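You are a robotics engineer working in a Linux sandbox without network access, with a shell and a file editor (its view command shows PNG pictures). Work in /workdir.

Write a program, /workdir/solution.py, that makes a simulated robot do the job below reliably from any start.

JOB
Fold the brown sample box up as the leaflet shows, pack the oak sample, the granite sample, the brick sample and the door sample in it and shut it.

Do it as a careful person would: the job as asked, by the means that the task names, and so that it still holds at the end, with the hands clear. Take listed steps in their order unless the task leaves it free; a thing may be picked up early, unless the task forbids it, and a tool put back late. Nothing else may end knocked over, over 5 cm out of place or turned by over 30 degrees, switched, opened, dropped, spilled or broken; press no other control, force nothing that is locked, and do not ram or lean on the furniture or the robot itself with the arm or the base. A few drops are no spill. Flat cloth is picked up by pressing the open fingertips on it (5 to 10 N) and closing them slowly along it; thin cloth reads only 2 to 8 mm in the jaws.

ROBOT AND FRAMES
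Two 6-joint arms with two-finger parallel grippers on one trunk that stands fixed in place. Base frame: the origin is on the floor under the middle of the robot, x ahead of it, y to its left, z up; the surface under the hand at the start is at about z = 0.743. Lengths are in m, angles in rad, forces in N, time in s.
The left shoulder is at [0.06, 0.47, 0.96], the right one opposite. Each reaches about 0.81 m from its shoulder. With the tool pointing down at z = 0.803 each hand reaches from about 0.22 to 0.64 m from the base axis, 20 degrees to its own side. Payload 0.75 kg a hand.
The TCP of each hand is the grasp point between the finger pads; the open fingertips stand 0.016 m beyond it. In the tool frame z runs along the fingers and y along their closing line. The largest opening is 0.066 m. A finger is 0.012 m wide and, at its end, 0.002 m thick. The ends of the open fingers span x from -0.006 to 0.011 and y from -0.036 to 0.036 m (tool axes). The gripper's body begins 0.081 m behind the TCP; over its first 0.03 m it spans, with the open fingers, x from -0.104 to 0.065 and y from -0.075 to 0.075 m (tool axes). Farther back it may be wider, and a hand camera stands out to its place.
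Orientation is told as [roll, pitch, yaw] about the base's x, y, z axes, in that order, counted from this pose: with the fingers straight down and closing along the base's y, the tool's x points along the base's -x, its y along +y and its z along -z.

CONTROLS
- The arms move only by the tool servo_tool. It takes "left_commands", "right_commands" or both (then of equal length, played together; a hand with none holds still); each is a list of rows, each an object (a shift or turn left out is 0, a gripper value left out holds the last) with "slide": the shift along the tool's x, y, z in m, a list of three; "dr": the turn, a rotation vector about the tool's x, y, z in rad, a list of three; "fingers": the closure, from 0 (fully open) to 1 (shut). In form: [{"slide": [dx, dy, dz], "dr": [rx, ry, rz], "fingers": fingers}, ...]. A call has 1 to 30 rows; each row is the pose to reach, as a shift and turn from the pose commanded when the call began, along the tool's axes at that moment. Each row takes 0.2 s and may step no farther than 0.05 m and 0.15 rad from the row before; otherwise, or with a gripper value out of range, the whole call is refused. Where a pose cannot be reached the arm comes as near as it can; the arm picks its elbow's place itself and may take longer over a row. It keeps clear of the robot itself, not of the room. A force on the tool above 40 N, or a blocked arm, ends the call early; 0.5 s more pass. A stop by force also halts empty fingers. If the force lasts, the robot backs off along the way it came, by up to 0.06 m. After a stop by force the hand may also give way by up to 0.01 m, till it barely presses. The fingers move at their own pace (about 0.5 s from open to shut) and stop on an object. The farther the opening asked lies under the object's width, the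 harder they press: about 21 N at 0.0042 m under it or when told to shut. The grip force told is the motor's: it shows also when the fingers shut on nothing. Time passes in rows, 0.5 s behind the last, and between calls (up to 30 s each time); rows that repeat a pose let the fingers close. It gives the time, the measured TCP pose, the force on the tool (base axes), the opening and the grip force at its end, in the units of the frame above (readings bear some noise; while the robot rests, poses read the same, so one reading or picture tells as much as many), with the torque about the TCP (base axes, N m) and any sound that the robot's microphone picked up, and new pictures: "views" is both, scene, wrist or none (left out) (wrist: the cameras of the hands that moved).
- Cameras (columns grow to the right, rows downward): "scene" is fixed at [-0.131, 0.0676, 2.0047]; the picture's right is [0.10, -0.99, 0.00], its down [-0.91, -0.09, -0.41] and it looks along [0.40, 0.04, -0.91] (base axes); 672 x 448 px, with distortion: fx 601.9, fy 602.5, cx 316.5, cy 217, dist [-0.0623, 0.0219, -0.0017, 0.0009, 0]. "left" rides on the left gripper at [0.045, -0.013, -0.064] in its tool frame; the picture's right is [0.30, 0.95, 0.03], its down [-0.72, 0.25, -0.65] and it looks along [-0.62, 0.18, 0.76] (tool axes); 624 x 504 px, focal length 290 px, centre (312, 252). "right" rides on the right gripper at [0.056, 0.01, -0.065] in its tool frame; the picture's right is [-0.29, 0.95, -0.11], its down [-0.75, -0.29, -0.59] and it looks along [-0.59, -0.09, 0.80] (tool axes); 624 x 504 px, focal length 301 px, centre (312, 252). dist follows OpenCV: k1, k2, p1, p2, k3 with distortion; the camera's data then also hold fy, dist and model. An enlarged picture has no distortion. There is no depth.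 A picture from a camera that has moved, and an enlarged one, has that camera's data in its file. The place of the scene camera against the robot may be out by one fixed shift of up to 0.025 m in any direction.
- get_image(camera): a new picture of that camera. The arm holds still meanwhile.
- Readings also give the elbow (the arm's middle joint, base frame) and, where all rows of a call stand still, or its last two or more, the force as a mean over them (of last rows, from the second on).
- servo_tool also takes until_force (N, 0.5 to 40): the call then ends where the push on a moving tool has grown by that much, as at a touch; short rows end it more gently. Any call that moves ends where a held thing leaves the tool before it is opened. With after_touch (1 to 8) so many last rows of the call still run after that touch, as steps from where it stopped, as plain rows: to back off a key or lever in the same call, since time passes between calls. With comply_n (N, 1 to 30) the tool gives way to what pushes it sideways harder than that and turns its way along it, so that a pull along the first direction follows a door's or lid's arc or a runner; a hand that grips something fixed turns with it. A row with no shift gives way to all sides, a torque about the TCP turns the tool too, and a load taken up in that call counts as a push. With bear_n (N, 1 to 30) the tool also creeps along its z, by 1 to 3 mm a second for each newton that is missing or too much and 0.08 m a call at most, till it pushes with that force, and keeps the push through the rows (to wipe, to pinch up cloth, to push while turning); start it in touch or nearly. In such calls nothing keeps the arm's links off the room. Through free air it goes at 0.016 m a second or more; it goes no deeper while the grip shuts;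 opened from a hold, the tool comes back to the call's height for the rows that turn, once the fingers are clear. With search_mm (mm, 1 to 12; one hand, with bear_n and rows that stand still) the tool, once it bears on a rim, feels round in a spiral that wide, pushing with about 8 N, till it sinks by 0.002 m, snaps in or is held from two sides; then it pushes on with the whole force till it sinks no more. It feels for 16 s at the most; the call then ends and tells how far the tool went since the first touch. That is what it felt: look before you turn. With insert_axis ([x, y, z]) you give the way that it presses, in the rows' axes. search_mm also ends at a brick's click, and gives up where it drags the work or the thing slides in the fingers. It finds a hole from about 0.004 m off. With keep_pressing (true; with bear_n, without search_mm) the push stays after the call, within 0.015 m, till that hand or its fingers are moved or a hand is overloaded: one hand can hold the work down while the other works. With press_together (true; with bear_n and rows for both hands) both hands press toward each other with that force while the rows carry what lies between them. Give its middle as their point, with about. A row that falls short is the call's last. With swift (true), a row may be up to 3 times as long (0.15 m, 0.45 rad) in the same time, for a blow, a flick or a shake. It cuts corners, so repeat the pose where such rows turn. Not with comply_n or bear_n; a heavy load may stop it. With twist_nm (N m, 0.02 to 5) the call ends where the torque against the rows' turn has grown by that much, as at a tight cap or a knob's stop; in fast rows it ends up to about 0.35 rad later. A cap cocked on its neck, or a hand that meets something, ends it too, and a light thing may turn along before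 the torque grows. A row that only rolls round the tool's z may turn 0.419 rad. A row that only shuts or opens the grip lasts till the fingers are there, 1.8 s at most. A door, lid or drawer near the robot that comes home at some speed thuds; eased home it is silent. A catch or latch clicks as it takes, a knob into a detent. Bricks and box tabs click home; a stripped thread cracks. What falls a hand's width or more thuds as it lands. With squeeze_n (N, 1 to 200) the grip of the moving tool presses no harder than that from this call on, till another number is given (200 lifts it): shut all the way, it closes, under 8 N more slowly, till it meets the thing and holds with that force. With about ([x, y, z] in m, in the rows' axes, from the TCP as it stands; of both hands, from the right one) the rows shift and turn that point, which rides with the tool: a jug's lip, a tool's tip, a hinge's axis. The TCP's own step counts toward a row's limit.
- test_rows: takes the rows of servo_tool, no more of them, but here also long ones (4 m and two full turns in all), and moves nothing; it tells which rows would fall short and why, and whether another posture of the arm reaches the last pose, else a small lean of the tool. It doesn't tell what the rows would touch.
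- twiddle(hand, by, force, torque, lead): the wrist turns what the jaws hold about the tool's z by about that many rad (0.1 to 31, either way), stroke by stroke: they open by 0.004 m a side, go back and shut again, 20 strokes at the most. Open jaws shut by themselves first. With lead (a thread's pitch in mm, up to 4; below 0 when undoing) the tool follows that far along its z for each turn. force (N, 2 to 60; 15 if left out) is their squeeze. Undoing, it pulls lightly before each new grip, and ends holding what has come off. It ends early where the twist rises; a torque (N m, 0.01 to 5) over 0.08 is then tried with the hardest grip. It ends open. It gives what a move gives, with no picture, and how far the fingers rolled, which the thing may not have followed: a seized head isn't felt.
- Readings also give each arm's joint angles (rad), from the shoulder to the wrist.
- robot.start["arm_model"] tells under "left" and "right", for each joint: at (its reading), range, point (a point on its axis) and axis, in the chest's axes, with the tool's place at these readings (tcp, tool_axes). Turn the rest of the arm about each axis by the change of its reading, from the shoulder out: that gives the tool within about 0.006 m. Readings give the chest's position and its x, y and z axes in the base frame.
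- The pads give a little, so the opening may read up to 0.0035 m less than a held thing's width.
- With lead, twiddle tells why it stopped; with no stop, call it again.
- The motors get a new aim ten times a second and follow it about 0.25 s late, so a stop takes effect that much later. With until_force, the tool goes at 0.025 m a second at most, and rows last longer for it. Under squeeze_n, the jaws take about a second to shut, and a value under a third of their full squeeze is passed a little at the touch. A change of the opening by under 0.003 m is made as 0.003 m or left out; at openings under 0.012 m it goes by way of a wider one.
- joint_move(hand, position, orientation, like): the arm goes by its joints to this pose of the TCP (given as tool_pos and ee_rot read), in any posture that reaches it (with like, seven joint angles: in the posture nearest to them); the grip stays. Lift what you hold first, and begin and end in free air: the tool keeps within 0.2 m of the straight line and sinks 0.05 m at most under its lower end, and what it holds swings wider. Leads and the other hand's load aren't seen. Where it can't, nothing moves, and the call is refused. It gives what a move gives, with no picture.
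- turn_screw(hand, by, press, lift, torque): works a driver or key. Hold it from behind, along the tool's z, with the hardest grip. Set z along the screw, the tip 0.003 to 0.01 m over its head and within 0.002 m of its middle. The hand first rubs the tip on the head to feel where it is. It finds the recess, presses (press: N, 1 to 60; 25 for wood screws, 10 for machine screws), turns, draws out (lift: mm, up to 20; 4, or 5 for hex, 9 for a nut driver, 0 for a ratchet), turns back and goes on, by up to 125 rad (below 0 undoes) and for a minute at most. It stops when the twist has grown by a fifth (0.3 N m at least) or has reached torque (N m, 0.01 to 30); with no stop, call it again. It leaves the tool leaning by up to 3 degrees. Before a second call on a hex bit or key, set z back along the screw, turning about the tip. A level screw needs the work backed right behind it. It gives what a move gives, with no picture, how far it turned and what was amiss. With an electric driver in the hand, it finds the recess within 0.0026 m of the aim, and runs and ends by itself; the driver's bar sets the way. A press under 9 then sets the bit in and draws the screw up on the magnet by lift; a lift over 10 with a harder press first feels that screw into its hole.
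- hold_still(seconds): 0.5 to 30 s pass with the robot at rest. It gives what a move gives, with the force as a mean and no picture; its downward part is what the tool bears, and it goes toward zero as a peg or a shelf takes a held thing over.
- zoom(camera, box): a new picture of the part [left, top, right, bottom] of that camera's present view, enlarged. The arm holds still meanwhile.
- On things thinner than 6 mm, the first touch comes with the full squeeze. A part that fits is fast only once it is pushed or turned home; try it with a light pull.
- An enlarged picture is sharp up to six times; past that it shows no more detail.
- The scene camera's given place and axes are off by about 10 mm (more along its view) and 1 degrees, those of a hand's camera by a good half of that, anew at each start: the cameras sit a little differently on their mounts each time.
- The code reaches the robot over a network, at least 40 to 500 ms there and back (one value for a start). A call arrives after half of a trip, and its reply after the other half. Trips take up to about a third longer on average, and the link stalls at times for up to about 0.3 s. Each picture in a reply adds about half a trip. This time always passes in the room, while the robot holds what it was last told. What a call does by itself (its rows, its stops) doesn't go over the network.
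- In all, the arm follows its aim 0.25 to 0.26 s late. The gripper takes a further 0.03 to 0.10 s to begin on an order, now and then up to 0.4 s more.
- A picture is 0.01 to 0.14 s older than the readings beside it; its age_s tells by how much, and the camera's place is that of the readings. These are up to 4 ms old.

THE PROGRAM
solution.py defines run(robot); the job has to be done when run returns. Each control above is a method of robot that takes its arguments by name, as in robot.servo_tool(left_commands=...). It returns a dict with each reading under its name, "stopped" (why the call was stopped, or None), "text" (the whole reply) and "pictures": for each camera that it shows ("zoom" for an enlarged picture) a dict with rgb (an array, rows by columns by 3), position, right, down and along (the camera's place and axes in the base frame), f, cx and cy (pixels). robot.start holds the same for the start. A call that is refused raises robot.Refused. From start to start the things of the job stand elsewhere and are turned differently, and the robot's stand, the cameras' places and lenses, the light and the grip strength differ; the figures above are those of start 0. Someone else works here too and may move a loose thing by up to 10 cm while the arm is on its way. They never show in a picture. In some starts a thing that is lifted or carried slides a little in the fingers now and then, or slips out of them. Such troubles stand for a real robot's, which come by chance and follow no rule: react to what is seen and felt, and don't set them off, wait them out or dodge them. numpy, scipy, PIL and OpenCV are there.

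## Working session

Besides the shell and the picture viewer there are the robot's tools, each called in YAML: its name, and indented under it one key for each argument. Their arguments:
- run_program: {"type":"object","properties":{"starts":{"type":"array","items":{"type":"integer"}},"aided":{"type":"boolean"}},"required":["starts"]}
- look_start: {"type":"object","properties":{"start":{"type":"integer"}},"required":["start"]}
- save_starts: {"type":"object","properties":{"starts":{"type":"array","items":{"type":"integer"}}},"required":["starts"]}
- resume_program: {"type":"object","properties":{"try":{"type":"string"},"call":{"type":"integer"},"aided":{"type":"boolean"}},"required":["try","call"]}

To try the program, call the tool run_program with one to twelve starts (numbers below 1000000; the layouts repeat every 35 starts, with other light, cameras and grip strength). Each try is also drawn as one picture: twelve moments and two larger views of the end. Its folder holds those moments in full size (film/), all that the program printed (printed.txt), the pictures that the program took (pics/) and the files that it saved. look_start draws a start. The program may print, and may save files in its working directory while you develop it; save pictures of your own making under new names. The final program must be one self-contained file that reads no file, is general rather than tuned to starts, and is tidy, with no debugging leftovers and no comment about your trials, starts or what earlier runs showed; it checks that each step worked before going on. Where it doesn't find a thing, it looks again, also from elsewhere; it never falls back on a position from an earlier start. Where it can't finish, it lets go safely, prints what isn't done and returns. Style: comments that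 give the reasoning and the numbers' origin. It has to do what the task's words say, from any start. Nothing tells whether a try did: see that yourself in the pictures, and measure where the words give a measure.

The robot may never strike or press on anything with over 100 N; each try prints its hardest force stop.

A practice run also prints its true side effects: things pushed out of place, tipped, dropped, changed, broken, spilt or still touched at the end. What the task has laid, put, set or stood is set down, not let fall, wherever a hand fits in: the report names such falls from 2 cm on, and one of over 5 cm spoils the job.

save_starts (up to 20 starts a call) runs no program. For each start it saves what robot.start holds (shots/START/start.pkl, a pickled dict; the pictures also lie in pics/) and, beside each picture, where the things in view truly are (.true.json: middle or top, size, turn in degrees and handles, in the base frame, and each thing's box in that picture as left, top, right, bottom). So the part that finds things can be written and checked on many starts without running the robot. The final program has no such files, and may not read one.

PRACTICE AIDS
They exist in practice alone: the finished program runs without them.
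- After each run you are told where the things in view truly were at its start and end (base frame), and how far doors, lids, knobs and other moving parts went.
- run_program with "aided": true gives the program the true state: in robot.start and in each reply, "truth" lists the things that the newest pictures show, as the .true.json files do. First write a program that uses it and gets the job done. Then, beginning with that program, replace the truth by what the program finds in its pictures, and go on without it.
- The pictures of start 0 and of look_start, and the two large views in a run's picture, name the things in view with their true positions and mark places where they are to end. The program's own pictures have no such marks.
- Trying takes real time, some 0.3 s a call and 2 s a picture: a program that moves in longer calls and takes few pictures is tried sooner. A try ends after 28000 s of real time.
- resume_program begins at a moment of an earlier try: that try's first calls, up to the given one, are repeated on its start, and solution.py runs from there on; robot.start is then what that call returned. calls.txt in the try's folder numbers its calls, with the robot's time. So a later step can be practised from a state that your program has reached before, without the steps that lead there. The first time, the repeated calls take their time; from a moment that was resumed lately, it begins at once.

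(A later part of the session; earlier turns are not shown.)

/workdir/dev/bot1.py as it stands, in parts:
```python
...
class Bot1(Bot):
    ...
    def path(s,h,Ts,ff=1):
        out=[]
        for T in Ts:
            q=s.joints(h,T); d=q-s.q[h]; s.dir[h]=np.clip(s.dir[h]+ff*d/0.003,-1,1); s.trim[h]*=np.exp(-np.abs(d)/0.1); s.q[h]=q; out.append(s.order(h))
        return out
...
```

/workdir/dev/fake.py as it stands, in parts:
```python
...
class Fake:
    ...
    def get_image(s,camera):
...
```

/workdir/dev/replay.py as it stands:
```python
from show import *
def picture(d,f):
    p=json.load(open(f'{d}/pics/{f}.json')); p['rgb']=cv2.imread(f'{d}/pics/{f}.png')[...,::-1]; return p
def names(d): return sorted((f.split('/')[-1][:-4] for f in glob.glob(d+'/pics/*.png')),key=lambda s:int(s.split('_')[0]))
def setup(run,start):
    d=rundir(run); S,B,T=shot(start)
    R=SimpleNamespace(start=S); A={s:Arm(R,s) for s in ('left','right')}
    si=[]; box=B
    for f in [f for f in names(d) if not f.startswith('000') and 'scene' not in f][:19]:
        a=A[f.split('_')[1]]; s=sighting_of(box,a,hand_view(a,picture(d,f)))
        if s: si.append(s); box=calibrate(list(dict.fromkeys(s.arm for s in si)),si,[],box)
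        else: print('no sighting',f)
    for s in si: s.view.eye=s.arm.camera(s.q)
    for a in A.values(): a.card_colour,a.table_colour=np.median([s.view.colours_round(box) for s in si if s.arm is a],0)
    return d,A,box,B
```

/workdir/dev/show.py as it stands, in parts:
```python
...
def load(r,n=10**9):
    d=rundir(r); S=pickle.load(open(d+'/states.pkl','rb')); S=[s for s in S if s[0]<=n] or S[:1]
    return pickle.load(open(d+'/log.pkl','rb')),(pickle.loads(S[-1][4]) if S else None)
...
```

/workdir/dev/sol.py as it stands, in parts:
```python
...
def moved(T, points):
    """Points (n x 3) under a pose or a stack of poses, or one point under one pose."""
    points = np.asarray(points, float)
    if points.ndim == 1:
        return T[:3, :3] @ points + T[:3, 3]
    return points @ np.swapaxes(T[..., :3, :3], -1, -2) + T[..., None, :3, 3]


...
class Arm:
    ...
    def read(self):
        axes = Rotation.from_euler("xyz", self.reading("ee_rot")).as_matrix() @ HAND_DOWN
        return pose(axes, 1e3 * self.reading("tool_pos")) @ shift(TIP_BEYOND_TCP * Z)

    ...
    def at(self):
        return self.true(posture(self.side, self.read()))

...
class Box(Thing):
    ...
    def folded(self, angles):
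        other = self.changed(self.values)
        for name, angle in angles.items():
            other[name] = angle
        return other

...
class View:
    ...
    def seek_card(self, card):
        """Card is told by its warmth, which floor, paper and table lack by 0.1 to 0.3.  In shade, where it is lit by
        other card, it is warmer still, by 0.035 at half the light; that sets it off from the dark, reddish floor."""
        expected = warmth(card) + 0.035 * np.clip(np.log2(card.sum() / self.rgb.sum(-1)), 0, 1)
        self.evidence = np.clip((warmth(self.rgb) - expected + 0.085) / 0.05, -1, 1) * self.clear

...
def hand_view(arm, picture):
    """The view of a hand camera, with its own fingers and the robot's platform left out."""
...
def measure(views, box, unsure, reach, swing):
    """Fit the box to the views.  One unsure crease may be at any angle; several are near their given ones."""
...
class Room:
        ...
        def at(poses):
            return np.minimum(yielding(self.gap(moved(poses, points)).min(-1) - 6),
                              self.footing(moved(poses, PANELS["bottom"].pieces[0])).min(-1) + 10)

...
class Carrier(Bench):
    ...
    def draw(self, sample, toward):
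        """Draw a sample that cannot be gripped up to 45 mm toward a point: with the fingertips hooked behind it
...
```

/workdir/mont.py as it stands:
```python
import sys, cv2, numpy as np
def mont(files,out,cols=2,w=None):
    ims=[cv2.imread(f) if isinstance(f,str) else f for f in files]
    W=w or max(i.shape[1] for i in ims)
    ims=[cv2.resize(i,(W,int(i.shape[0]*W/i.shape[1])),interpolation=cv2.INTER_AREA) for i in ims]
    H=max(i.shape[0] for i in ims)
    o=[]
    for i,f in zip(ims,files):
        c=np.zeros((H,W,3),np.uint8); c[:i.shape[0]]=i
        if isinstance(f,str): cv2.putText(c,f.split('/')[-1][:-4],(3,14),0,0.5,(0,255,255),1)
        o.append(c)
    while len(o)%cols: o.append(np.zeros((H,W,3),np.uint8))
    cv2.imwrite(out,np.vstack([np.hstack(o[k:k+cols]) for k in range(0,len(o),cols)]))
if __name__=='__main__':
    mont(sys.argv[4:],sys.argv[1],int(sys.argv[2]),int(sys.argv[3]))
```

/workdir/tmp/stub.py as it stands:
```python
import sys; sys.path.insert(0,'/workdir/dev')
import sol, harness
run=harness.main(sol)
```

View /workdir/tmp/o.png

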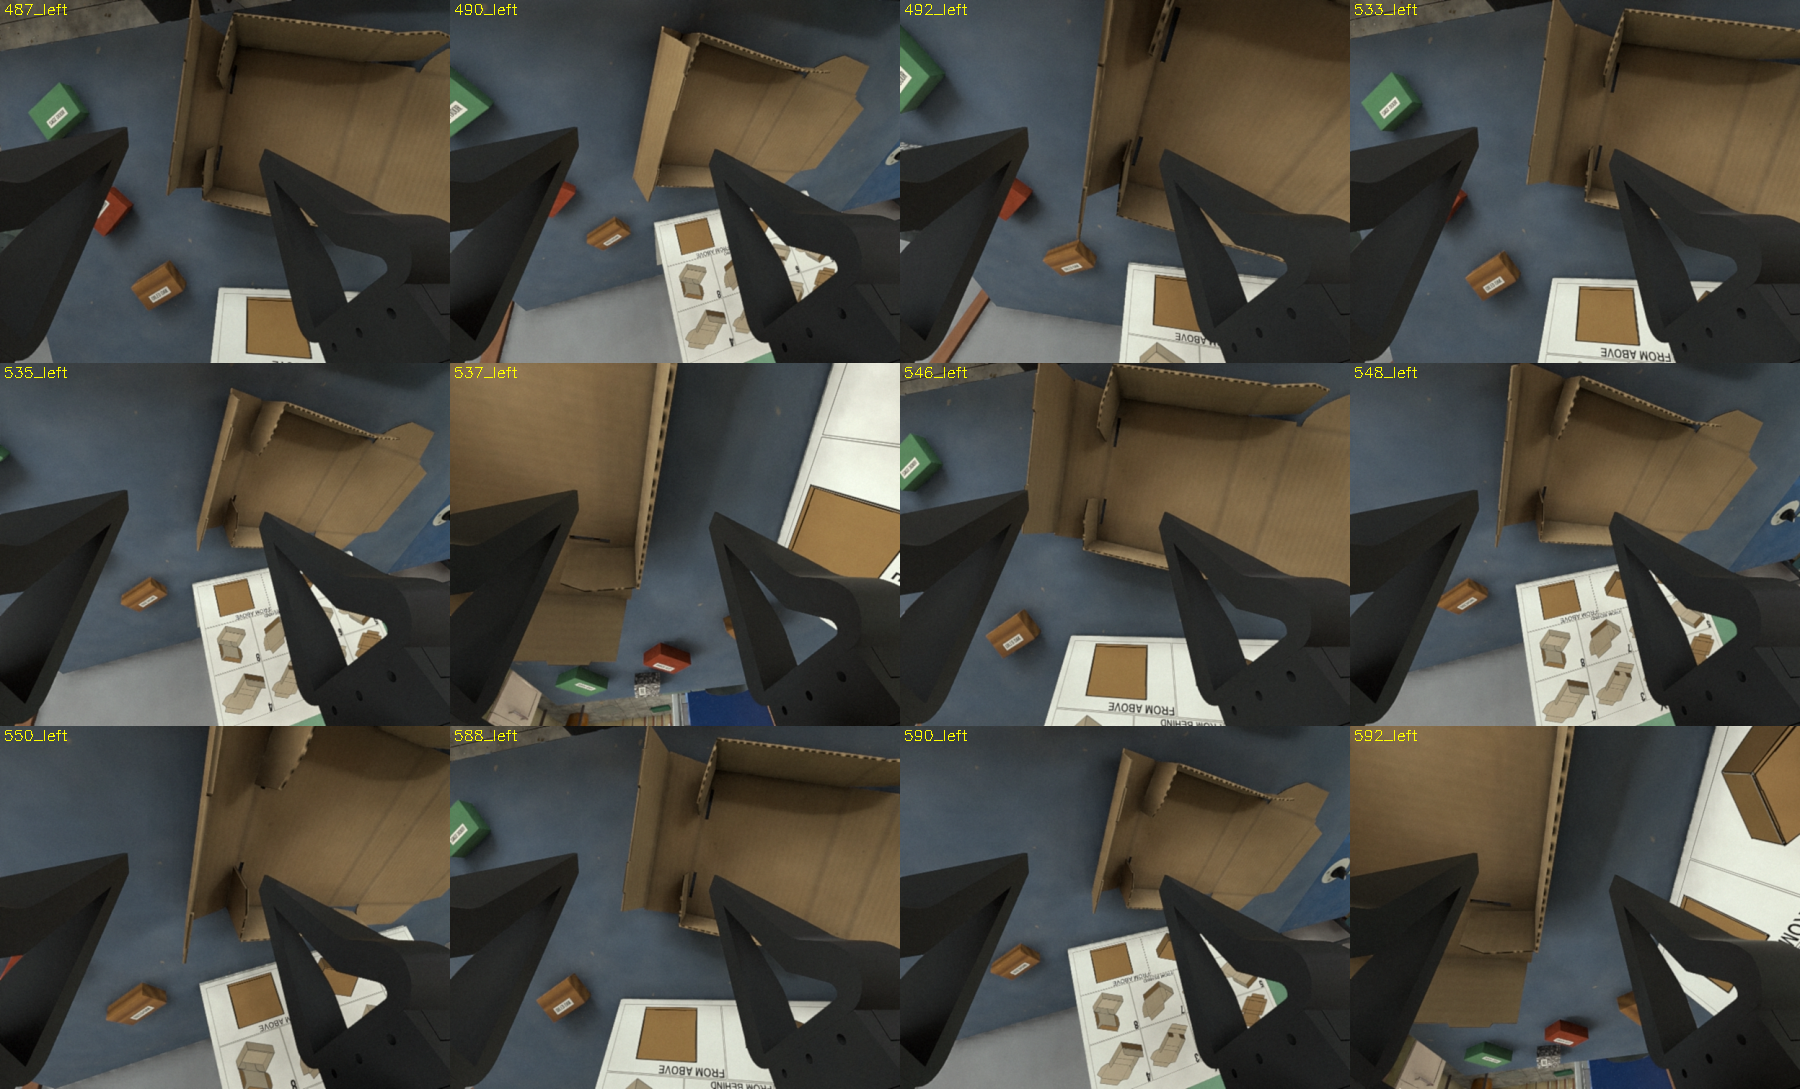

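```bash
cd /workdir && cp tmp/stub.py solution.py && cat > dev/d.py <<'E'
from replay import *
d='runs/096_start198/pics/'
N=[n for n in names('runs/096_start198') if 370<int(n.split('_')[0])<440]; print(N)
mont([d+f'{n}.png' for n in N[-8:]],'tmp/o.png',4,450)
E
./py dev/d.py
```

```text
['373_left', '394_left', '396_left', '398_left', '420_left', '422_left', '425_left', '434_left', '436_left', '438_left']
```

View /workdir/tmp/o.png

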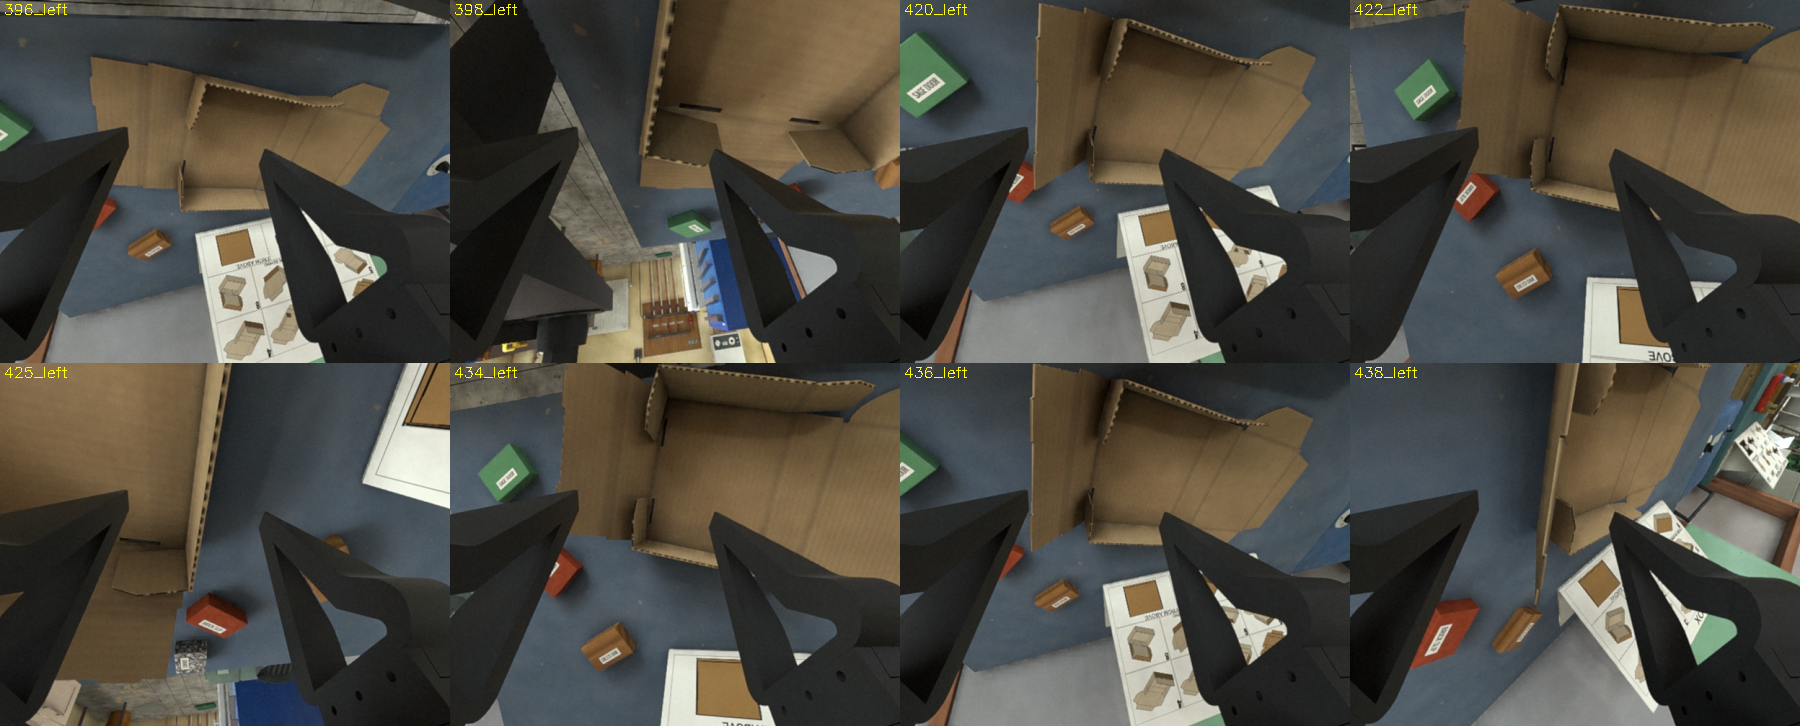

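run_program:
  starts: [198,192]
  aided: true

```text
start 198: the program ran to its end; ended at 2651 s after 1094 calls; force stops 0; side effects: none; picture: runs/098_start198/film.png
truly, at the start (base frame, m): brown sample box middle [0.365, 0.257, 0.742], turned -4.0 degrees; oak sample middle [0.632, 0.121, 0.751], turned 130.0 degrees; brown sample box inside top [0.365, 0.259, 0.743], turned -4.0 degrees; granite sample middle [0.482, -0.074, 0.75], turned -89.0 degrees; brick sample middle [0.515, 0.035, 0.75], turned -38.0 degrees; door sample middle [0.367, -0.043, 0.75], turned 127.0 degrees; brown sample box front wall middle [0.358, 0.148, 0.742], turned to -0.0 degrees (shut 90.0, open 0.0); brown sample box wall top middle [0.356, 0.117, 0.742], turned to -0.0 degrees (shut 90.0, open 0.0); brown sample box inner wall middle [0.354, 0.087, 0.742], turned to -0.0 degrees (shut 90.0, open 0.0); brown sample box right front ear middle [0.482, 0.141, 0.742], turned to -0.0 degrees (shut 90.0, open 0.0); brown sample box right side middle [0.489, 0.248, 0.742], turned to 0.0 degrees (shut 90.0, open 0.0); brown sample box left front ear middle [0.234, 0.158, 0.742], turned to -0.0 degrees (shut 90.0, open 0.0); brown sample box left side middle [0.241, 0.265, 0.742], turned to 0.0 degrees (shut 90.0, open 0.0); brown sample box back wall middle [0.373, 0.366, 0.742], turned to -0.0 degrees (shut 90.0, open 0.0); brown sample box right back ear middle [0.496, 0.356, 0.742], turned to 0.0 degrees (shut 90.0, open 0.0); brown sample box left back ear middle [0.249, 0.373, 0.742], turned to 0.0 degrees (shut 90.0, open 0.0)
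truly, at the end (base frame, m): brown sample box middle [0.396, 0.288, 0.742], turned 25.0 degrees; brown sample box left back ear middle [0.302, 0.331, 0.77], turned to 89.6 degrees (shut 90.0, open 0.0); brown sample box back wall middle [0.361, 0.363, 0.77], turned to 88.1 degrees (shut 90.0, open 0.0); brown sample box lid middle [0.393, 0.295, 0.794], turned to 94.3 degrees (shut 90.0, open 0.0); brown sample box left lid wing middle [0.311, 0.254, 0.772], turned to 92.8 degrees (shut 90.0, open 0.0); brown sample box left side middle [0.308, 0.248, 0.77], turned to 89.7 degrees (shut 90.0, open 0.0); brown sample box right side middle [0.483, 0.329, 0.77], turned to 89.7 degrees (shut 90.0, open 0.0); brown sample box wall top middle [0.429, 0.217, 0.797], turned to 83.9 degrees (shut 90.0, open 0.0); brown sample box lid flap middle [0.425, 0.225, 0.767], turned to 85.6 degrees (shut 90.0, open 0.0); brown sample box inner wall middle [0.427, 0.221, 0.771], turned to 95.3 degrees (shut 90.0, open 0.0); brown sample box left front ear middle [0.368, 0.189, 0.77], turned to 89.6 degrees (shut 90.0, open 0.0); brown sample box front wall middle [0.43, 0.214, 0.77], turned to 89.5 degrees (shut 90.0, open 0.0); leaflet middle [0.688, 0.442, 0.873], turned -82.0 degrees
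truly, parts that move: brown sample box front wall turns from 90 (shut) to 0 (open) degrees: -0 at the start, -0.2 to 91.1 on the way, 89.5 at the end; brown sample box wall top turns from 90 (shut) to 0 (open) degrees: -0 at the start, -0 to 97.6 on the way, 83.9 at the end; brown sample box inner wall turns from 90 (shut) to 0 (open) degrees: -0 at the start, -0.1 to 107 on the way, 95.3 at the end; brown sample box right front ear turns from 90 (shut) to 0 (open) degrees: -0 at the start, -24.4 to 139.7 on the way, 89.6 at the end; brown sample box right side turns from 90 (shut) to 0 (open) degrees: 0 at the start, 0 to 146.6 on the way, 89.7 at the end; brown sample box left front ear turns from 90 (shut) to 0 (open) degrees: -0 at the start, -20.2 to 139.9 on the way, 89.6 at the end; brown sample box left side turns from 90 (shut) to 0 (open) degrees: 0 at the start, 0 to 145 on the way, 89.7 at the end; brown sample box back wall turns from 90 (shut) to 0 (open) degrees: -0 at the start, -2 to 90.6 on the way, 88.1 at the end
Setback while trying to pack sample 4 of 4: stopped in row 11 (right hand): the held thing left the tool; the commanded pose is now the measured one.

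start 192: the program ran to its end; ended at 2506 s after 943 calls; force stops 0; side effects: none; picture: runs/098_start192/film.png
truly, at the start (base frame, m): brown sample box middle [0.347, 0.178, 0.743], turned 23.0 degrees; oak sample middle [0.428, -0.057, 0.752], turned -87.0 degrees; brown sample box inside top [0.346, 0.179, 0.744], turned 23.0 degrees; granite sample middle [0.622, -0.159, 0.751], turned 40.0 degrees; brick sample middle [0.317, -0.082, 0.751], turned 179.0 degrees; door sample middle [0.369, -0.159, 0.75], turned -166.0 degrees; brown sample box left side middle [0.233, 0.128, 0.743], turned to 0.0 degrees (shut 90.0, open 0.0); brown sample box left front ear middle [0.276, 0.03, 0.743], turned to -0.0 degrees (shut 90.0, open 0.0); brown sample box left back ear middle [0.19, 0.227, 0.743], turned to 0.0 degrees (shut 90.0, open 0.0); brown sample box front wall middle [0.39, 0.078, 0.743], turned to -0.0 degrees (shut 90.0, open 0.0); brown sample box wall top middle [0.402, 0.049, 0.743], turned to -0.0 degrees (shut 90.0, open 0.0); brown sample box back wall middle [0.303, 0.278, 0.743], turned to -0.0 degrees (shut 90.0, open 0.0); brown sample box inner wall middle [0.415, 0.021, 0.743], turned to -0.0 degrees (shut 90.0, open 0.0); brown sample box right side middle [0.461, 0.227, 0.743], turned to 0.0 degrees (shut 90.0, open 0.0); brown sample box left lid wing middle [0.157, 0.332, 0.743], turned to 0.0 degrees (shut 90.0, open 0.0); brown sample box right front ear middle [0.503, 0.128, 0.743], turned to -0.0 degrees (shut 90.0, open 0.0)
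truly, at the end (base frame, m): brown sample box middle [0.38, 0.257, 0.743], turned 14.0 degrees; brown sample box left back ear middle [0.295, 0.316, 0.77], turned to 89.5 degrees (shut 90.0, open 0.0); brown sample box back wall middle [0.359, 0.337, 0.77], turned to 87.8 degrees (shut 90.0, open 0.0); brown sample box lid middle [0.378, 0.263, 0.795], turned to 94.2 degrees (shut 90.0, open 0.0); brown sample box left lid wing middle [0.291, 0.238, 0.774], turned to 93.4 degrees (shut 90.0, open 0.0); brown sample box left side middle [0.286, 0.232, 0.77], turned to 89.7 degrees (shut 90.0, open 0.0); brown sample box right side middle [0.474, 0.281, 0.77], turned to 89.7 degrees (shut 90.0, open 0.0); brown sample box wall top middle [0.4, 0.181, 0.798], turned to 82.4 degrees (shut 90.0, open 0.0); brown sample box lid flap middle [0.397, 0.189, 0.769], turned to 85.6 degrees (shut 90.0, open 0.0); brown sample box inner wall middle [0.399, 0.184, 0.772], turned to 96.7 degrees (shut 90.0, open 0.0); brown sample box left front ear middle [0.334, 0.164, 0.77], turned to 89.6 degrees (shut 90.0, open 0.0); brown sample box front wall middle [0.4, 0.177, 0.77], turned to 89.5 degrees (shut 90.0, open 0.0); air scrubber switch middle [0.47, -0.426, 0.614], turned to -0.0 degrees (shut 0.0, open 50.0)
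truly, parts that move: brown sample box left side turns from 90 (shut) to 0 (open) degrees: 0 at the start, 0 to 144.5 on the way, 89.7 at the end; brown sample box left front ear turns from 90 (shut) to 0 (open) degrees: -0 at the start, -18.7 to 141.3 on the way, 89.6 at the end; brown sample box left back ear turns from 90 (shut) to 0 (open) degrees: 0 at the start, -18.9 to 149.2 on the way, 89.5 at the end; brown sample box front wall turns from 90 (shut) to 0 (open) degrees: -0 at the start, -0.7 to 90.6 on the way, 89.5 at the end; brown sample box wall top turns from 90 (shut) to 0 (open) degrees: -0 at the start, -0 to 97.6 on the way, 82.4 at the end; brown sample box back wall turns from 90 (shut) to 0 (open) degrees: -0 at the start, -1.9 to 90.6 on the way, 87.8 at the end; brown sample box inner wall turns from 90 (shut) to 0 (open) degrees: -0 at the start, -0 to 108.3 on the way, 96.7 at the end; brown sample box right side turns from 90 (shut) to 0 (open) degrees: 0 at the start, 0 to 145.8 on the way, 89.7 at the end
```

```bash
cd /workdir && cp tmp/sol_096.py solution.py && ls runs | tail -5 && ls tmp/*.py && grep -n -A14 "roll_front" runs/098_start198/log.txt | head -40; ls tmp/probe* 2>/dev/null
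```

```text
096_start196
096_start197
096_start198
098_start192
098_start198
tmp/a.py
tmp/c.py
tmp/cal.py
tmp/col.py
tmp/d.py
tmp/e.py
tmp/err.py
tmp/fr.py
tmp/j.py
tmp/l.py
tmp/rect.py
tmp/sol_080.py
tmp/sol_084.py
tmp/sol_088.py
tmp/sol_096.py
tmp/sol_before.py
tmp/stops.py
tmp/stub.py
tmp/t.py
tmp/t1.py
tmp/t2.py
tmp/t3.py
tmp/t4.py
tmp/t5.py
tmp/top.py
83:431 971s   roll_front 
84-431 971s    choose [412. 304.  -1.] -8 -1 lee 20
85-462 1029s    STOP stopped in row 6 (left hand): the held thing left the tool; the commanded pose is now the measured one
86-464 1031s    STOP stopped in row 2 (left hand): the held thing left the tool; the commanded pose is now the measured one
87-475 1052s    ! heard: click, click
88-482 1066s   look 412 309 -0.9 (d5,-4,-1 t0) fw=90/90 wt=88/80 iw=100/99 rs=90/89 ls=88/89 rfe=85/90 lfe=85/90 n481 0.92 F22
89-482 1066s  fold_ear far back ear 81 89
90-482 1066s   turn_ear far back ear 148.3
91-482 1066s    choose [395. 280.   0.] 0 -1 lee 16
92-482 1066s    slide_to [395. 280.   0.]
93-495 1103s    look 395 282 0.2 (d3,-2,-1 t0) fw=86/90 rfe=80/90 rbe=-12/-11 n380 0.96 F8
94-495 1103s    choose [395. 282.   0.] 0 -1 lee 15
95-522 1185s   look 395 283 -0.5 (d2,-2,-1 t0) wt=88/83 iw=100/96 rs=88/89 rbe=92/88 n353 0.98 F7
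96-522 1185s  fold_ear near back ear 81 89
97-522 1185s   turn_ear near back ear 148.3
```

```bash
cd /workdir && cat > tmp/probe.py <<'E'
import numpy as np
def run(robot):
    s=robot.start
    print({k:np.round(v,4).tolist() for k,v in s.items() if k.startswith('left_') and k not in ('left_elbow',)})
    T={}
    for c in ('left','scene'):
        r=robot.get_image(camera=c)
        for o in r.get('truth') or []: T[o['name']]=o
    print([(n[17:],o.get('now')) for n,o in T.items() if any(k in n for k in ('front','wall top','inner'))], T['brown sample box']['centre'],T['brown sample box']['yaw'],T['brown sample box'].get('tilt'))
E
cp tmp/probe.py solution.py
```

```text
(no output)
```

resume_program:
  try: "096_start198"
  call: 452
  aided: true

```text
start 198: the program ran to its end; ended at 1047 s after 2 calls; force stops 1, the hardest at 40 N; side effects: sample box inner is still touched; picture: runs/099_start198/film.png
truly, at the start (base frame, m): brown sample box middle [0.365, 0.257, 0.742], turned -4.0 degrees; oak sample middle [0.632, 0.121, 0.751], turned 130.0 degrees; brown sample box inside top [0.365, 0.259, 0.743], turned -4.0 degrees; granite sample middle [0.482, -0.074, 0.75], turned -89.0 degrees; brick sample middle [0.515, 0.035, 0.75], turned -38.0 degrees; door sample middle [0.367, -0.043, 0.75], turned 127.0 degrees; brown sample box front wall middle [0.358, 0.148, 0.742], turned to -0.0 degrees (shut 90.0, open 0.0); brown sample box wall top middle [0.356, 0.117, 0.742], turned to -0.0 degrees (shut 90.0, open 0.0); brown sample box inner wall middle [0.354, 0.087, 0.742], turned to -0.0 degrees (shut 90.0, open 0.0); brown sample box right front ear middle [0.482, 0.141, 0.742], turned to -0.0 degrees (shut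 90.0, open 0.0); brown sample box right side middle [0.489, 0.248, 0.742], turned to 0.0 degrees (shut 90.0, open 0.0); brown sample box left front ear middle [0.234, 0.158, 0.742], turned to -0.0 degrees (shut 90.0, open 0.0); brown sample box left side middle [0.241, 0.265, 0.742], turned to 0.0 degrees (shut 90.0, open 0.0); brown sample box back wall middle [0.373, 0.366, 0.742], turned to -0.0 degrees (shut 90.0, open 0.0); brown sample box right back ear middle [0.496, 0.356, 0.742], turned to 0.0 degrees (shut 90.0, open 0.0); brown sample box left back ear middle [0.249, 0.373, 0.742], turned to 0.0 degrees (shut 90.0, open 0.0)
truly, at the end (base frame, m): brown sample box middle [0.375, 0.312, 0.742], turned -7.0 degrees; oak sample middle [0.632, 0.121, 0.751], turned 130.0 degrees; brown sample box inside top [0.375, 0.314, 0.743], turned -7.0 degrees; granite sample middle [0.482, -0.074, 0.75], turned -89.0 degrees; brick sample middle [0.515, 0.035, 0.75], turned -38.0 degrees; door sample middle [0.367, -0.043, 0.75], turned 127.0 degrees; brown sample box inner wall middle [0.366, 0.237, 0.805], turned to 4.7 degrees (shut 90.0, open 0.0); brown sample box wall top middle [0.363, 0.21, 0.793], turned to 88.7 degrees (shut 90.0, open 0.0); brown sample box front wall middle [0.364, 0.219, 0.767], turned to 63.3 degrees (shut 90.0, open 0.0); brown sample box left front ear middle [0.296, 0.241, 0.772], turned to 85.4 degrees (shut 90.0, open 0.0); brown sample box right side middle [0.474, 0.3, 0.769], turned to 84.7 degrees (shut 90.0, open 0.0); brown sample box left side middle [0.277, 0.324, 0.769], turned to 84.6 degrees (shut 90.0, open 0.0); brown sample box back wall middle [0.388, 0.421, 0.742], turned to -0.0 degrees (shut 90.0, open 0.0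); brown sample box right back ear middle [0.492, 0.406, 0.769], turned to -10.1 degrees (shut 90.0, open 0.0); brown sample box left back ear middle [0.285, 0.431, 0.769], turned to -9.4 degrees (shut 90.0, open 0.0); brown sample box lid middle [0.401, 0.524, 0.742], turned to 0.0 degrees (shut 90.0, open 0.0)
truly, parts that move: brown sample box front wall turns from 90 (shut) to 0 (open) degrees: -0 at the start, -0.2 to 91.2 on the way, 63.3 at the end; brown sample box wall top turns from 90 (shut) to 0 (open) degrees: -0 at the start, -0 to 97.7 on the way, 88.7 at the end; brown sample box inner wall turns from 90 (shut) to 0 (open) degrees: -0 at the start, -1.9 to 12.4 on the way, 4.7 at the end; brown sample box right front ear turns from 90 (shut) to 0 (open) degrees: -0 at the start, -23 to 141 on the way, 85.4 at the end; brown sample box right side turns from 90 (shut) to 0 (open) degrees: 0 at the start, 0 to 146.1 on the way, 84.7 at the end; brown sample box left front ear turns from 90 (shut) to 0 (open) degrees: -0 at the start, -21.8 to 140.1 on the way, 85.4 at the end; brown sample box left side turns from 90 (shut) to 0 (open) degrees: 0 at the start, 0 to 145.6 on the way, 84.6 at the end; brown sample box back wall turns from 90 (shut) to 0 (open) degrees: -0 at the start, -2 to 0.1 on the way, -0 at the end
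{'left_tool_pos': [0.3707, 0.2568, 0.8151], 'left_ee_rot': [-0.122, 0.049, -0.078], 'left_ft_force': [-3.4, 0.6, 5.1], 'left_torque': [-0.24, -0.1, 0.03], 'left_opening': 0.0605, 'left_grasp_force': 0.9, 'left_joint angles': [0.532, 0.349, 0.0, 1.991, 0.183, 0.801, 0.328]}
[('inner wall', 4.7), ('wall top', 88.7), ('front wall', 63.2), ('right front ear', 85.4), ('left front ear', 85.4)] [0.375, 0.312, 0.742] -7.0 0
```

```bash
cd /workdir && awk 'NR>=345 && NR<=432 {printf "%s:%s:%s ", $1, $2, substr($4,1,3)} END {print ""}' runs/096_start198/calls.txt; cat > dev/d.py <<'E'
from show import *
import re,os
# front wall angle before the roll, and forces in it, over the logged runs
for d in sorted(glob.glob('runs/09[0-8]_*'))+sorted(glob.glob('runs/08*')):
    if not os.path.exists(d+'/log.pkl'): continue
    t=open(d+'/log.txt').read().split('\n')
    for k,l in enumerate(t):
        if ' roll_front' in l and 'SETBACK' not in l:
            fw=[m for x in t[:k] for m in re.findall(r'fw=(\S+)',x)]
            lean=[x.split(']')[1] for j,y in enumerate(t[:k]) if 'tip_forward' in y for x in t[j:k] if 'choose' in x]
            L=pickle.load(open(d+'/log.pkl','rb')); n=int(l.split()[0])
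            L=[e for e in L if e['n']>n]; h=[i for i,e in enumerate(L) if e['call']=='hold_still']
            if not h: continue
            g=[i for i,e in enumerate(L[:h[0]]) if e['call']=='get_image'][-1]
            E=L[max(g+1,h[0]-25):h[0]]
            print(d[5:],fw[-1:],lean[-1:],'dt %.0f'%(E[-1]['t']-E[0]['t']),' '.join('%.0f'%e['left_ft_force'][2] for e in E))
E
./py dev/d.py
```

```text
345:824.1:get 346:828.3:ser 347:828.4:get 348:838.7:ser 349:838.8:get 350:840.3:ser 351:842.3:ser 352:843.7:ser 353:845.1:ser 354:846.6:ser 355:848.0:ser 356:849.4:ser 357:850.8:ser 358:852.2:ser 359:853.6:ser 360:855.0:ser 361:855.8:ser 362:866.4:hol 363:868.6:ser 364:870.8:ser 365:871.6:ser 366:873.0:ser 367:875.0:ser 368:881.7:ser 369:883.9:ser 370:884.0:get 371:887.8:ser 372:887.8:get 373:899.0:ser 374:900.2:ser 375:900.3:get 376:901.7:ser 377:903.1:ser 378:904.5:ser 379:906.1:ser 380:908.3:ser 381:915.0:ser 382:915.9:ser 383:915.9:get 384:919.9:ser 385:920.0:get 386:927.7:ser 387:927.8:get 388:929.3:ser 389:931.7:ser 390:933.1:ser 391:939.7:ser 392:940.5:ser 393:942.4:ser 394:944.3:ser 395:945.7:ser 396:947.1:ser 397:949.1:ser 398:951.3:ser 399:952.9:ser 400:954.3:ser 401:955.8:ser 402:957.3:ser 403:958.1:ser 404:959.6:ser 405:961.0:ser 406:962.4:ser 407:963.8:ser 408:965.1:ser 409:966.5:ser 410:967.4:ser 411:969.1:ser 412:971.5:ser 413:973.2:ser 414:975.0:ser 415:976.9:ser 416:978.4:ser 417:989.0:hol 418:990.8:ser 419:992.6:ser 420:993.4:ser 421:994.6:ser 422:995.4:ser 423:996.2:ser 424:997.0:ser 425:997.9:ser 426:998.8:ser 427:999.6:ser 428:1000.4:ser 429:1001.2:ser 430:1002.5:ser 431:1004.7:ser 432:1006.2:ser 
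095_start175 ['48/49'] [' 0 1 lee 0'] dt 47 4 2 3 6 7 7 8 3 1 3 1 3 -0 1 3 4 4 1 -0 6 3 10 4 6 6
095_start176 ['49/50'] [' 0 1 lee 6'] dt 36 10 10 10 8 6 15 9 6 1 3 3 1 4 -1 -1 3 4 3 -0 3 2 4 7 7 6
095_start177 ['44/46'] [' 0 -1 lee 16'] dt 42 11 7 6 6 6 10 8 6 2 4 4 2 3 -0 -0 2 3 3 1 0 3 8 6 2 6
095_start178 ['48/49'] [' 0 1 lee 15'] dt 42 9 2 3 3 2 7 7 7 2 4 4 2 3 -1 1 3 4 4 1 2 5 3 6 7 7
095_start179 ['43/45'] [' 0 -1 lee 15'] dt 38 3 3 4 7 6 5 2 1 1 2 5 0 0 3 3 2 0 4 2 3 7 1 8 2 6
095_start180 ['43/47'] [' 0 1 lee -5'] dt 38 19 10 3 3 2 6 7 7 6 3 5 4 2 3 -0 0 2 3 3 -1 1 6 9 6 7
095_start181 ['48/50'] [' 0 1 lee 8'] dt 36 20 13 3 3 2 6 7 5 5 3 2 4 2 1 -1 2 3 4 2 -1 2 4 8 7 6
095_start182 ['45/46'] [' 0 -1 lee 15'] dt 39 19 12 5 3 4 3 6 6 6 3 3 4 2 4 -0 -1 2 3 3 -1 2 2 6 5 7
095_start183 ['49/50'] [' 0 1 lee 15'] dt 40 5 3 4 5 8 8 7 4 3 4 3 4 -1 -0 4 3 3 1 1 6 2 4 6 2 6
095_start185 ['49/49'] [' 0 1 lee 17'] dt 40 3 4 5 4 8 5 6 2 3 2 2 4 -0 -2 3 4 3 -0 2 6 2 6 2 7 4
095_start186 ['50/50'] [' 0 1 lee 19'] dt 37 9 5 4 4 7 8 7 4 3 2 4 1 1 -1 0 2 3 3 1 3 3 9 8 3 6
098_start192 ['49/50'] [' 0 1 lee 9'] dt 39 11 5 5 5 7 8 6 6 2 2 2 2 -0 -1 3 2 3 4 -1 2 7 9 2 8 7
098_start198 ['48/50'] [' 0 1 lee 17'] dt 36 8 4 4 7 8 6 5 1 4 4 -0 2 -1 1 3 1 3 -1 2 6 8 2 6 1 6
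083_start30 ['45/44'] [' 0 -1 lee 13'] dt 43 7 4 5 5 4 6 6 6 3 4 4 3 4 0 0 4 4 2 1 1 4 2 7 7 6
083_start48 ['49/50'] [' 0 1 lee 19'] dt 38 12 7 6 4 8 8 7 6 3 5 4 2 1 -0 2 3 3 3 -0 1 6 2 5 6 10
083_start54 ['44/45'] [' 0 -1 lee 15'] dt 42 10 5 4 4 3 7 7 7 1 3 3 0 4 -0 -1 3 3 2 1 5 3 9 2 6 5
083_start55 ['49/50'] [' 0 1 lee 16'] dt 40 13 9 4 4 9 8 6 7 2 2 4 3 2 -0 -1 2 3 4 0 2 5 3 8 5 6
083_start60 ['49/49'] [' 0 1 lee -2'] dt 40 4 5 6 6 7 7 3 3 2 2 2 -1 0 2 3 4 -0 3 7 8 3 2 6 -0 6
083_start62 ['49/50'] [' 0 1 lee 16'] dt 42 20 8 6 4 3 8 8 7 6 2 1 5 1 1 -0 1 3 2 3 0 1 5 8 7 7
083_start63 ['39/45'] [' 0 1 lee -7'] dt 40 4 4 4 8 6 8 7 4 3 4 3 2 0 2 6 3 3 2 1 7 11 0 5 1 10
083_start65 ['45/45'] [' 0 -1 lee 12'] dt 40 18 8 3 5 5 5 7 5 5 3 4 4 3 4 -1 0 3 2 4 1 3 2 7 7 6
083_start70 ['49/49'] [' 0 1 lee 2'] dt 36 10 4 3 3 6 6 6 6 3 1 1 1 3 -1 1 2 4 3 -0 1 7 9 7 0 5
083_start73 ['49/50'] [' 0 1 lee 13'] dt 42 21 11 4 4 4 3 6 7 7 3 2 4 3 4 0 -1 2 4 3 0 3 5 8 8 8
083_start78 ['50/50'] [' 0 1 lee 9'] dt 44 4 3 2 6 8 6 6 2 2 2 1 2 -1 0 3 4 4 -2 3 5 6 8 3 7 6
```

resume_program:
  try: "096_start198"
  call: 403
  aided: true

```text
start 198: the program ran to its end; ended at 958 s after 2 calls; force stops 0; side effects: sample box inner is still touched; picture: runs/100_start198/film.png
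truly, at the start (base frame, m): brown sample box middle [0.365, 0.257, 0.742], turned -4.0 degrees; oak sample middle [0.632, 0.121, 0.751], turned 130.0 degrees; brown sample box inside top [0.365, 0.259, 0.743], turned -4.0 degrees; granite sample middle [0.482, -0.074, 0.75], turned -89.0 degrees; brick sample middle [0.515, 0.035, 0.75], turned -38.0 degrees; door sample middle [0.367, -0.043, 0.75], turned 127.0 degrees; brown sample box front wall middle [0.358, 0.148, 0.742], turned to -0.0 degrees (shut 90.0, open 0.0); brown sample box wall top middle [0.356, 0.117, 0.742], turned to -0.0 degrees (shut 90.0, open 0.0); brown sample box inner wall middle [0.354, 0.087, 0.742], turned to -0.0 degrees (shut 90.0, open 0.0); brown sample box right front ear middle [0.482, 0.141, 0.742], turned to -0.0 degrees (shut 90.0, open 0.0); brown sample box right side middle [0.489, 0.248, 0.742], turned to 0.0 degrees (shut 90.0, open 0.0); brown sample box left front ear middle [0.234, 0.158, 0.742], turned to -0.0 degrees (shut 90.0, open 0.0); brown sample box left side middle [0.241, 0.265, 0.742], turned to 0.0 degrees (shut 90.0, open 0.0); brown sample box back wall middle [0.373, 0.366, 0.742], turned to -0.0 degrees (shut 90.0, open 0.0); brown sample box right back ear middle [0.496, 0.356, 0.742], turned to 0.0 degrees (shut 90.0, open 0.0); brown sample box left back ear middle [0.249, 0.373, 0.742], turned to 0.0 degrees (shut 90.0, open 0.0)
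truly, at the end (base frame, m): brown sample box middle [0.364, 0.252, 0.742], turned -8.0 degrees; oak sample middle [0.632, 0.121, 0.751], turned 130.0 degrees; brown sample box inside top [0.365, 0.254, 0.743], turned -8.0 degrees; granite sample middle [0.482, -0.074, 0.75], turned -89.0 degrees; brick sample middle [0.515, 0.035, 0.75], turned -38.0 degrees; door sample middle [0.367, -0.043, 0.75], turned 127.0 degrees; brown sample box inner wall middle [0.357, 0.197, 0.797], turned to 8.6 degrees (shut 90.0, open 0.0); brown sample box wall top middle [0.353, 0.167, 0.797], turned to 90.3 degrees (shut 90.0, open 0.0); brown sample box front wall middle [0.353, 0.168, 0.769], turned to 81.7 degrees (shut 90.0, open 0.0); brown sample box left front ear middle [0.287, 0.183, 0.77], turned to 89.0 degrees (shut 90.0, open 0.0); brown sample box left side middle [0.268, 0.265, 0.77], turned to 88.8 degrees (shut 90.0, open 0.0); brown sample box right side middle [0.461, 0.24, 0.77], turned to 88.8 degrees (shut 90.0, open 0.0); brown sample box back wall middle [0.379, 0.361, 0.742], turned to -0.0 degrees (shut 90.0, open 0.0); brown sample box left back ear middle [0.278, 0.372, 0.769], turned to -9.5 degrees (shut 90.0, open 0.0); brown sample box right back ear middle [0.48, 0.345, 0.769], turned to -10.1 degrees (shut 90.0, open 0.0); brown sample box lid middle [0.393, 0.464, 0.742], turned to 0.0 degrees (shut 90.0, open 0.0)
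truly, parts that move: brown sample box front wall turns from 90 (shut) to 0 (open) degrees: -0 at the start, -0.2 to 91.2 on the way, 81.7 at the end; brown sample box wall top turns from 90 (shut) to 0 (open) degrees: -0 at the start, -0 to 97.7 on the way, 90.3 at the end; brown sample box inner wall turns from 90 (shut) to 0 (open) degrees: -0 at the start, -1.9 to 12.4 on the way, 8.6 at the end; brown sample box right front ear turns from 90 (shut) to 0 (open) degrees: -0 at the start, -23 to 141 on the way, 89 at the end; brown sample box right side turns from 90 (shut) to 0 (open) degrees: 0 at the start, 0 to 146.1 on the way, 88.8 at the end; brown sample box left front ear turns from 90 (shut) to 0 (open) degrees: -0 at the start, -21.8 to 140.1 on the way, 89 at the end; brown sample box left side turns from 90 (shut) to 0 (open) degrees: 0 at the start, 0 to 145.6 on the way, 88.8 at the end; brown sample box back wall turns from 90 (shut) to 0 (open) degrees: -0 at the start, -2 to 0.1 on the way, -0 at the end
{'left_tool_pos': [0.3582, 0.2121, 0.8165], 'left_ee_rot': [0.021, 0.051, -0.078], 'left_ft_force': [3.6, -1.7, 3.8], 'left_torque': [0.07, 0.05, -0.06], 'left_opening': 0.0178, 'left_grasp_force': 0.0, 'left_joint angles': [0.707, 0.417, 0.0, 1.857, 0.017, 0.92, 0.616]}
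[('inner wall', 8.6), ('wall top', 90.3), ('front wall', 81.7), ('left front ear', 89.0), ('right front ear', 89.0)] [0.364, 0.252, 0.742] -8.0 0
```

```bash
cd /workdir && cat > dev/d.py <<'E'
from replay import *
d,A,box,B=setup('096_start198',198)
print(box.values[:3],box.z,B.values[:3],B.z)
a=A['left']
b=box.folded({'far side':86,'near side':86,'far front ear':85,'near front ear':85,'front wall':48,'far back ear':-9,'near back ear':-9}); b.values[:3]=364,252,-8
V=[hand_view(a,picture(d,f)) for f in ('434_left','436_left')]
for v in V: v.seek_card(a.card_colour)
f=measure(V,b,['front wall'],130,30); print(f.thing.values,f.share)
pickle.dump(({s:(x.error,x.card_colour,x.table_colour,x.mount) for s,x in A.items()},f.thing.values,box.values,box.z),open('tmp/cal198.pkl','wb'))
for pos,rot,o in (([0.3582, 0.2121, 0.8165],[0.021, 0.051, -0.078],17.8),([0.3707, 0.2568, 0.8151],[-0.122, 0.049, -0.078],60.5)):
    a.reply={'left_tool_pos':pos,'left_ee_rot':rot}; print(moved(a.at(),[[0,o/2,0],[0,-o/2,0]]))
mont([draw(v,f.thing) for v in V]+sorted(glob.glob('runs/100_start198/pics/*left.png'))[-1:]+sorted(glob.glob('runs/099_start198/pics/*left.png'))[-1:],'tmp/o.png',4,450)
E
./py dev/d.py
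```

```text
no sighting 029_left
no sighting 054_right
[367.6 253.4  -5.2] 741.6818817921388 [365. 257.  -4.] 740.0
[365.6 258.6  -8.2   0.   48.2   0.    0.   -0.   -0.   -0.   86.7  85.   -9.    0.   85.4  85.  -10.1   0. ] 0.8903508771929824
[[360.3 212.4 801.3]
 [357.8 194.8 800.7]]
[[375.8 277.5 796.3]
 [367.4 217.9 802.1]]
```

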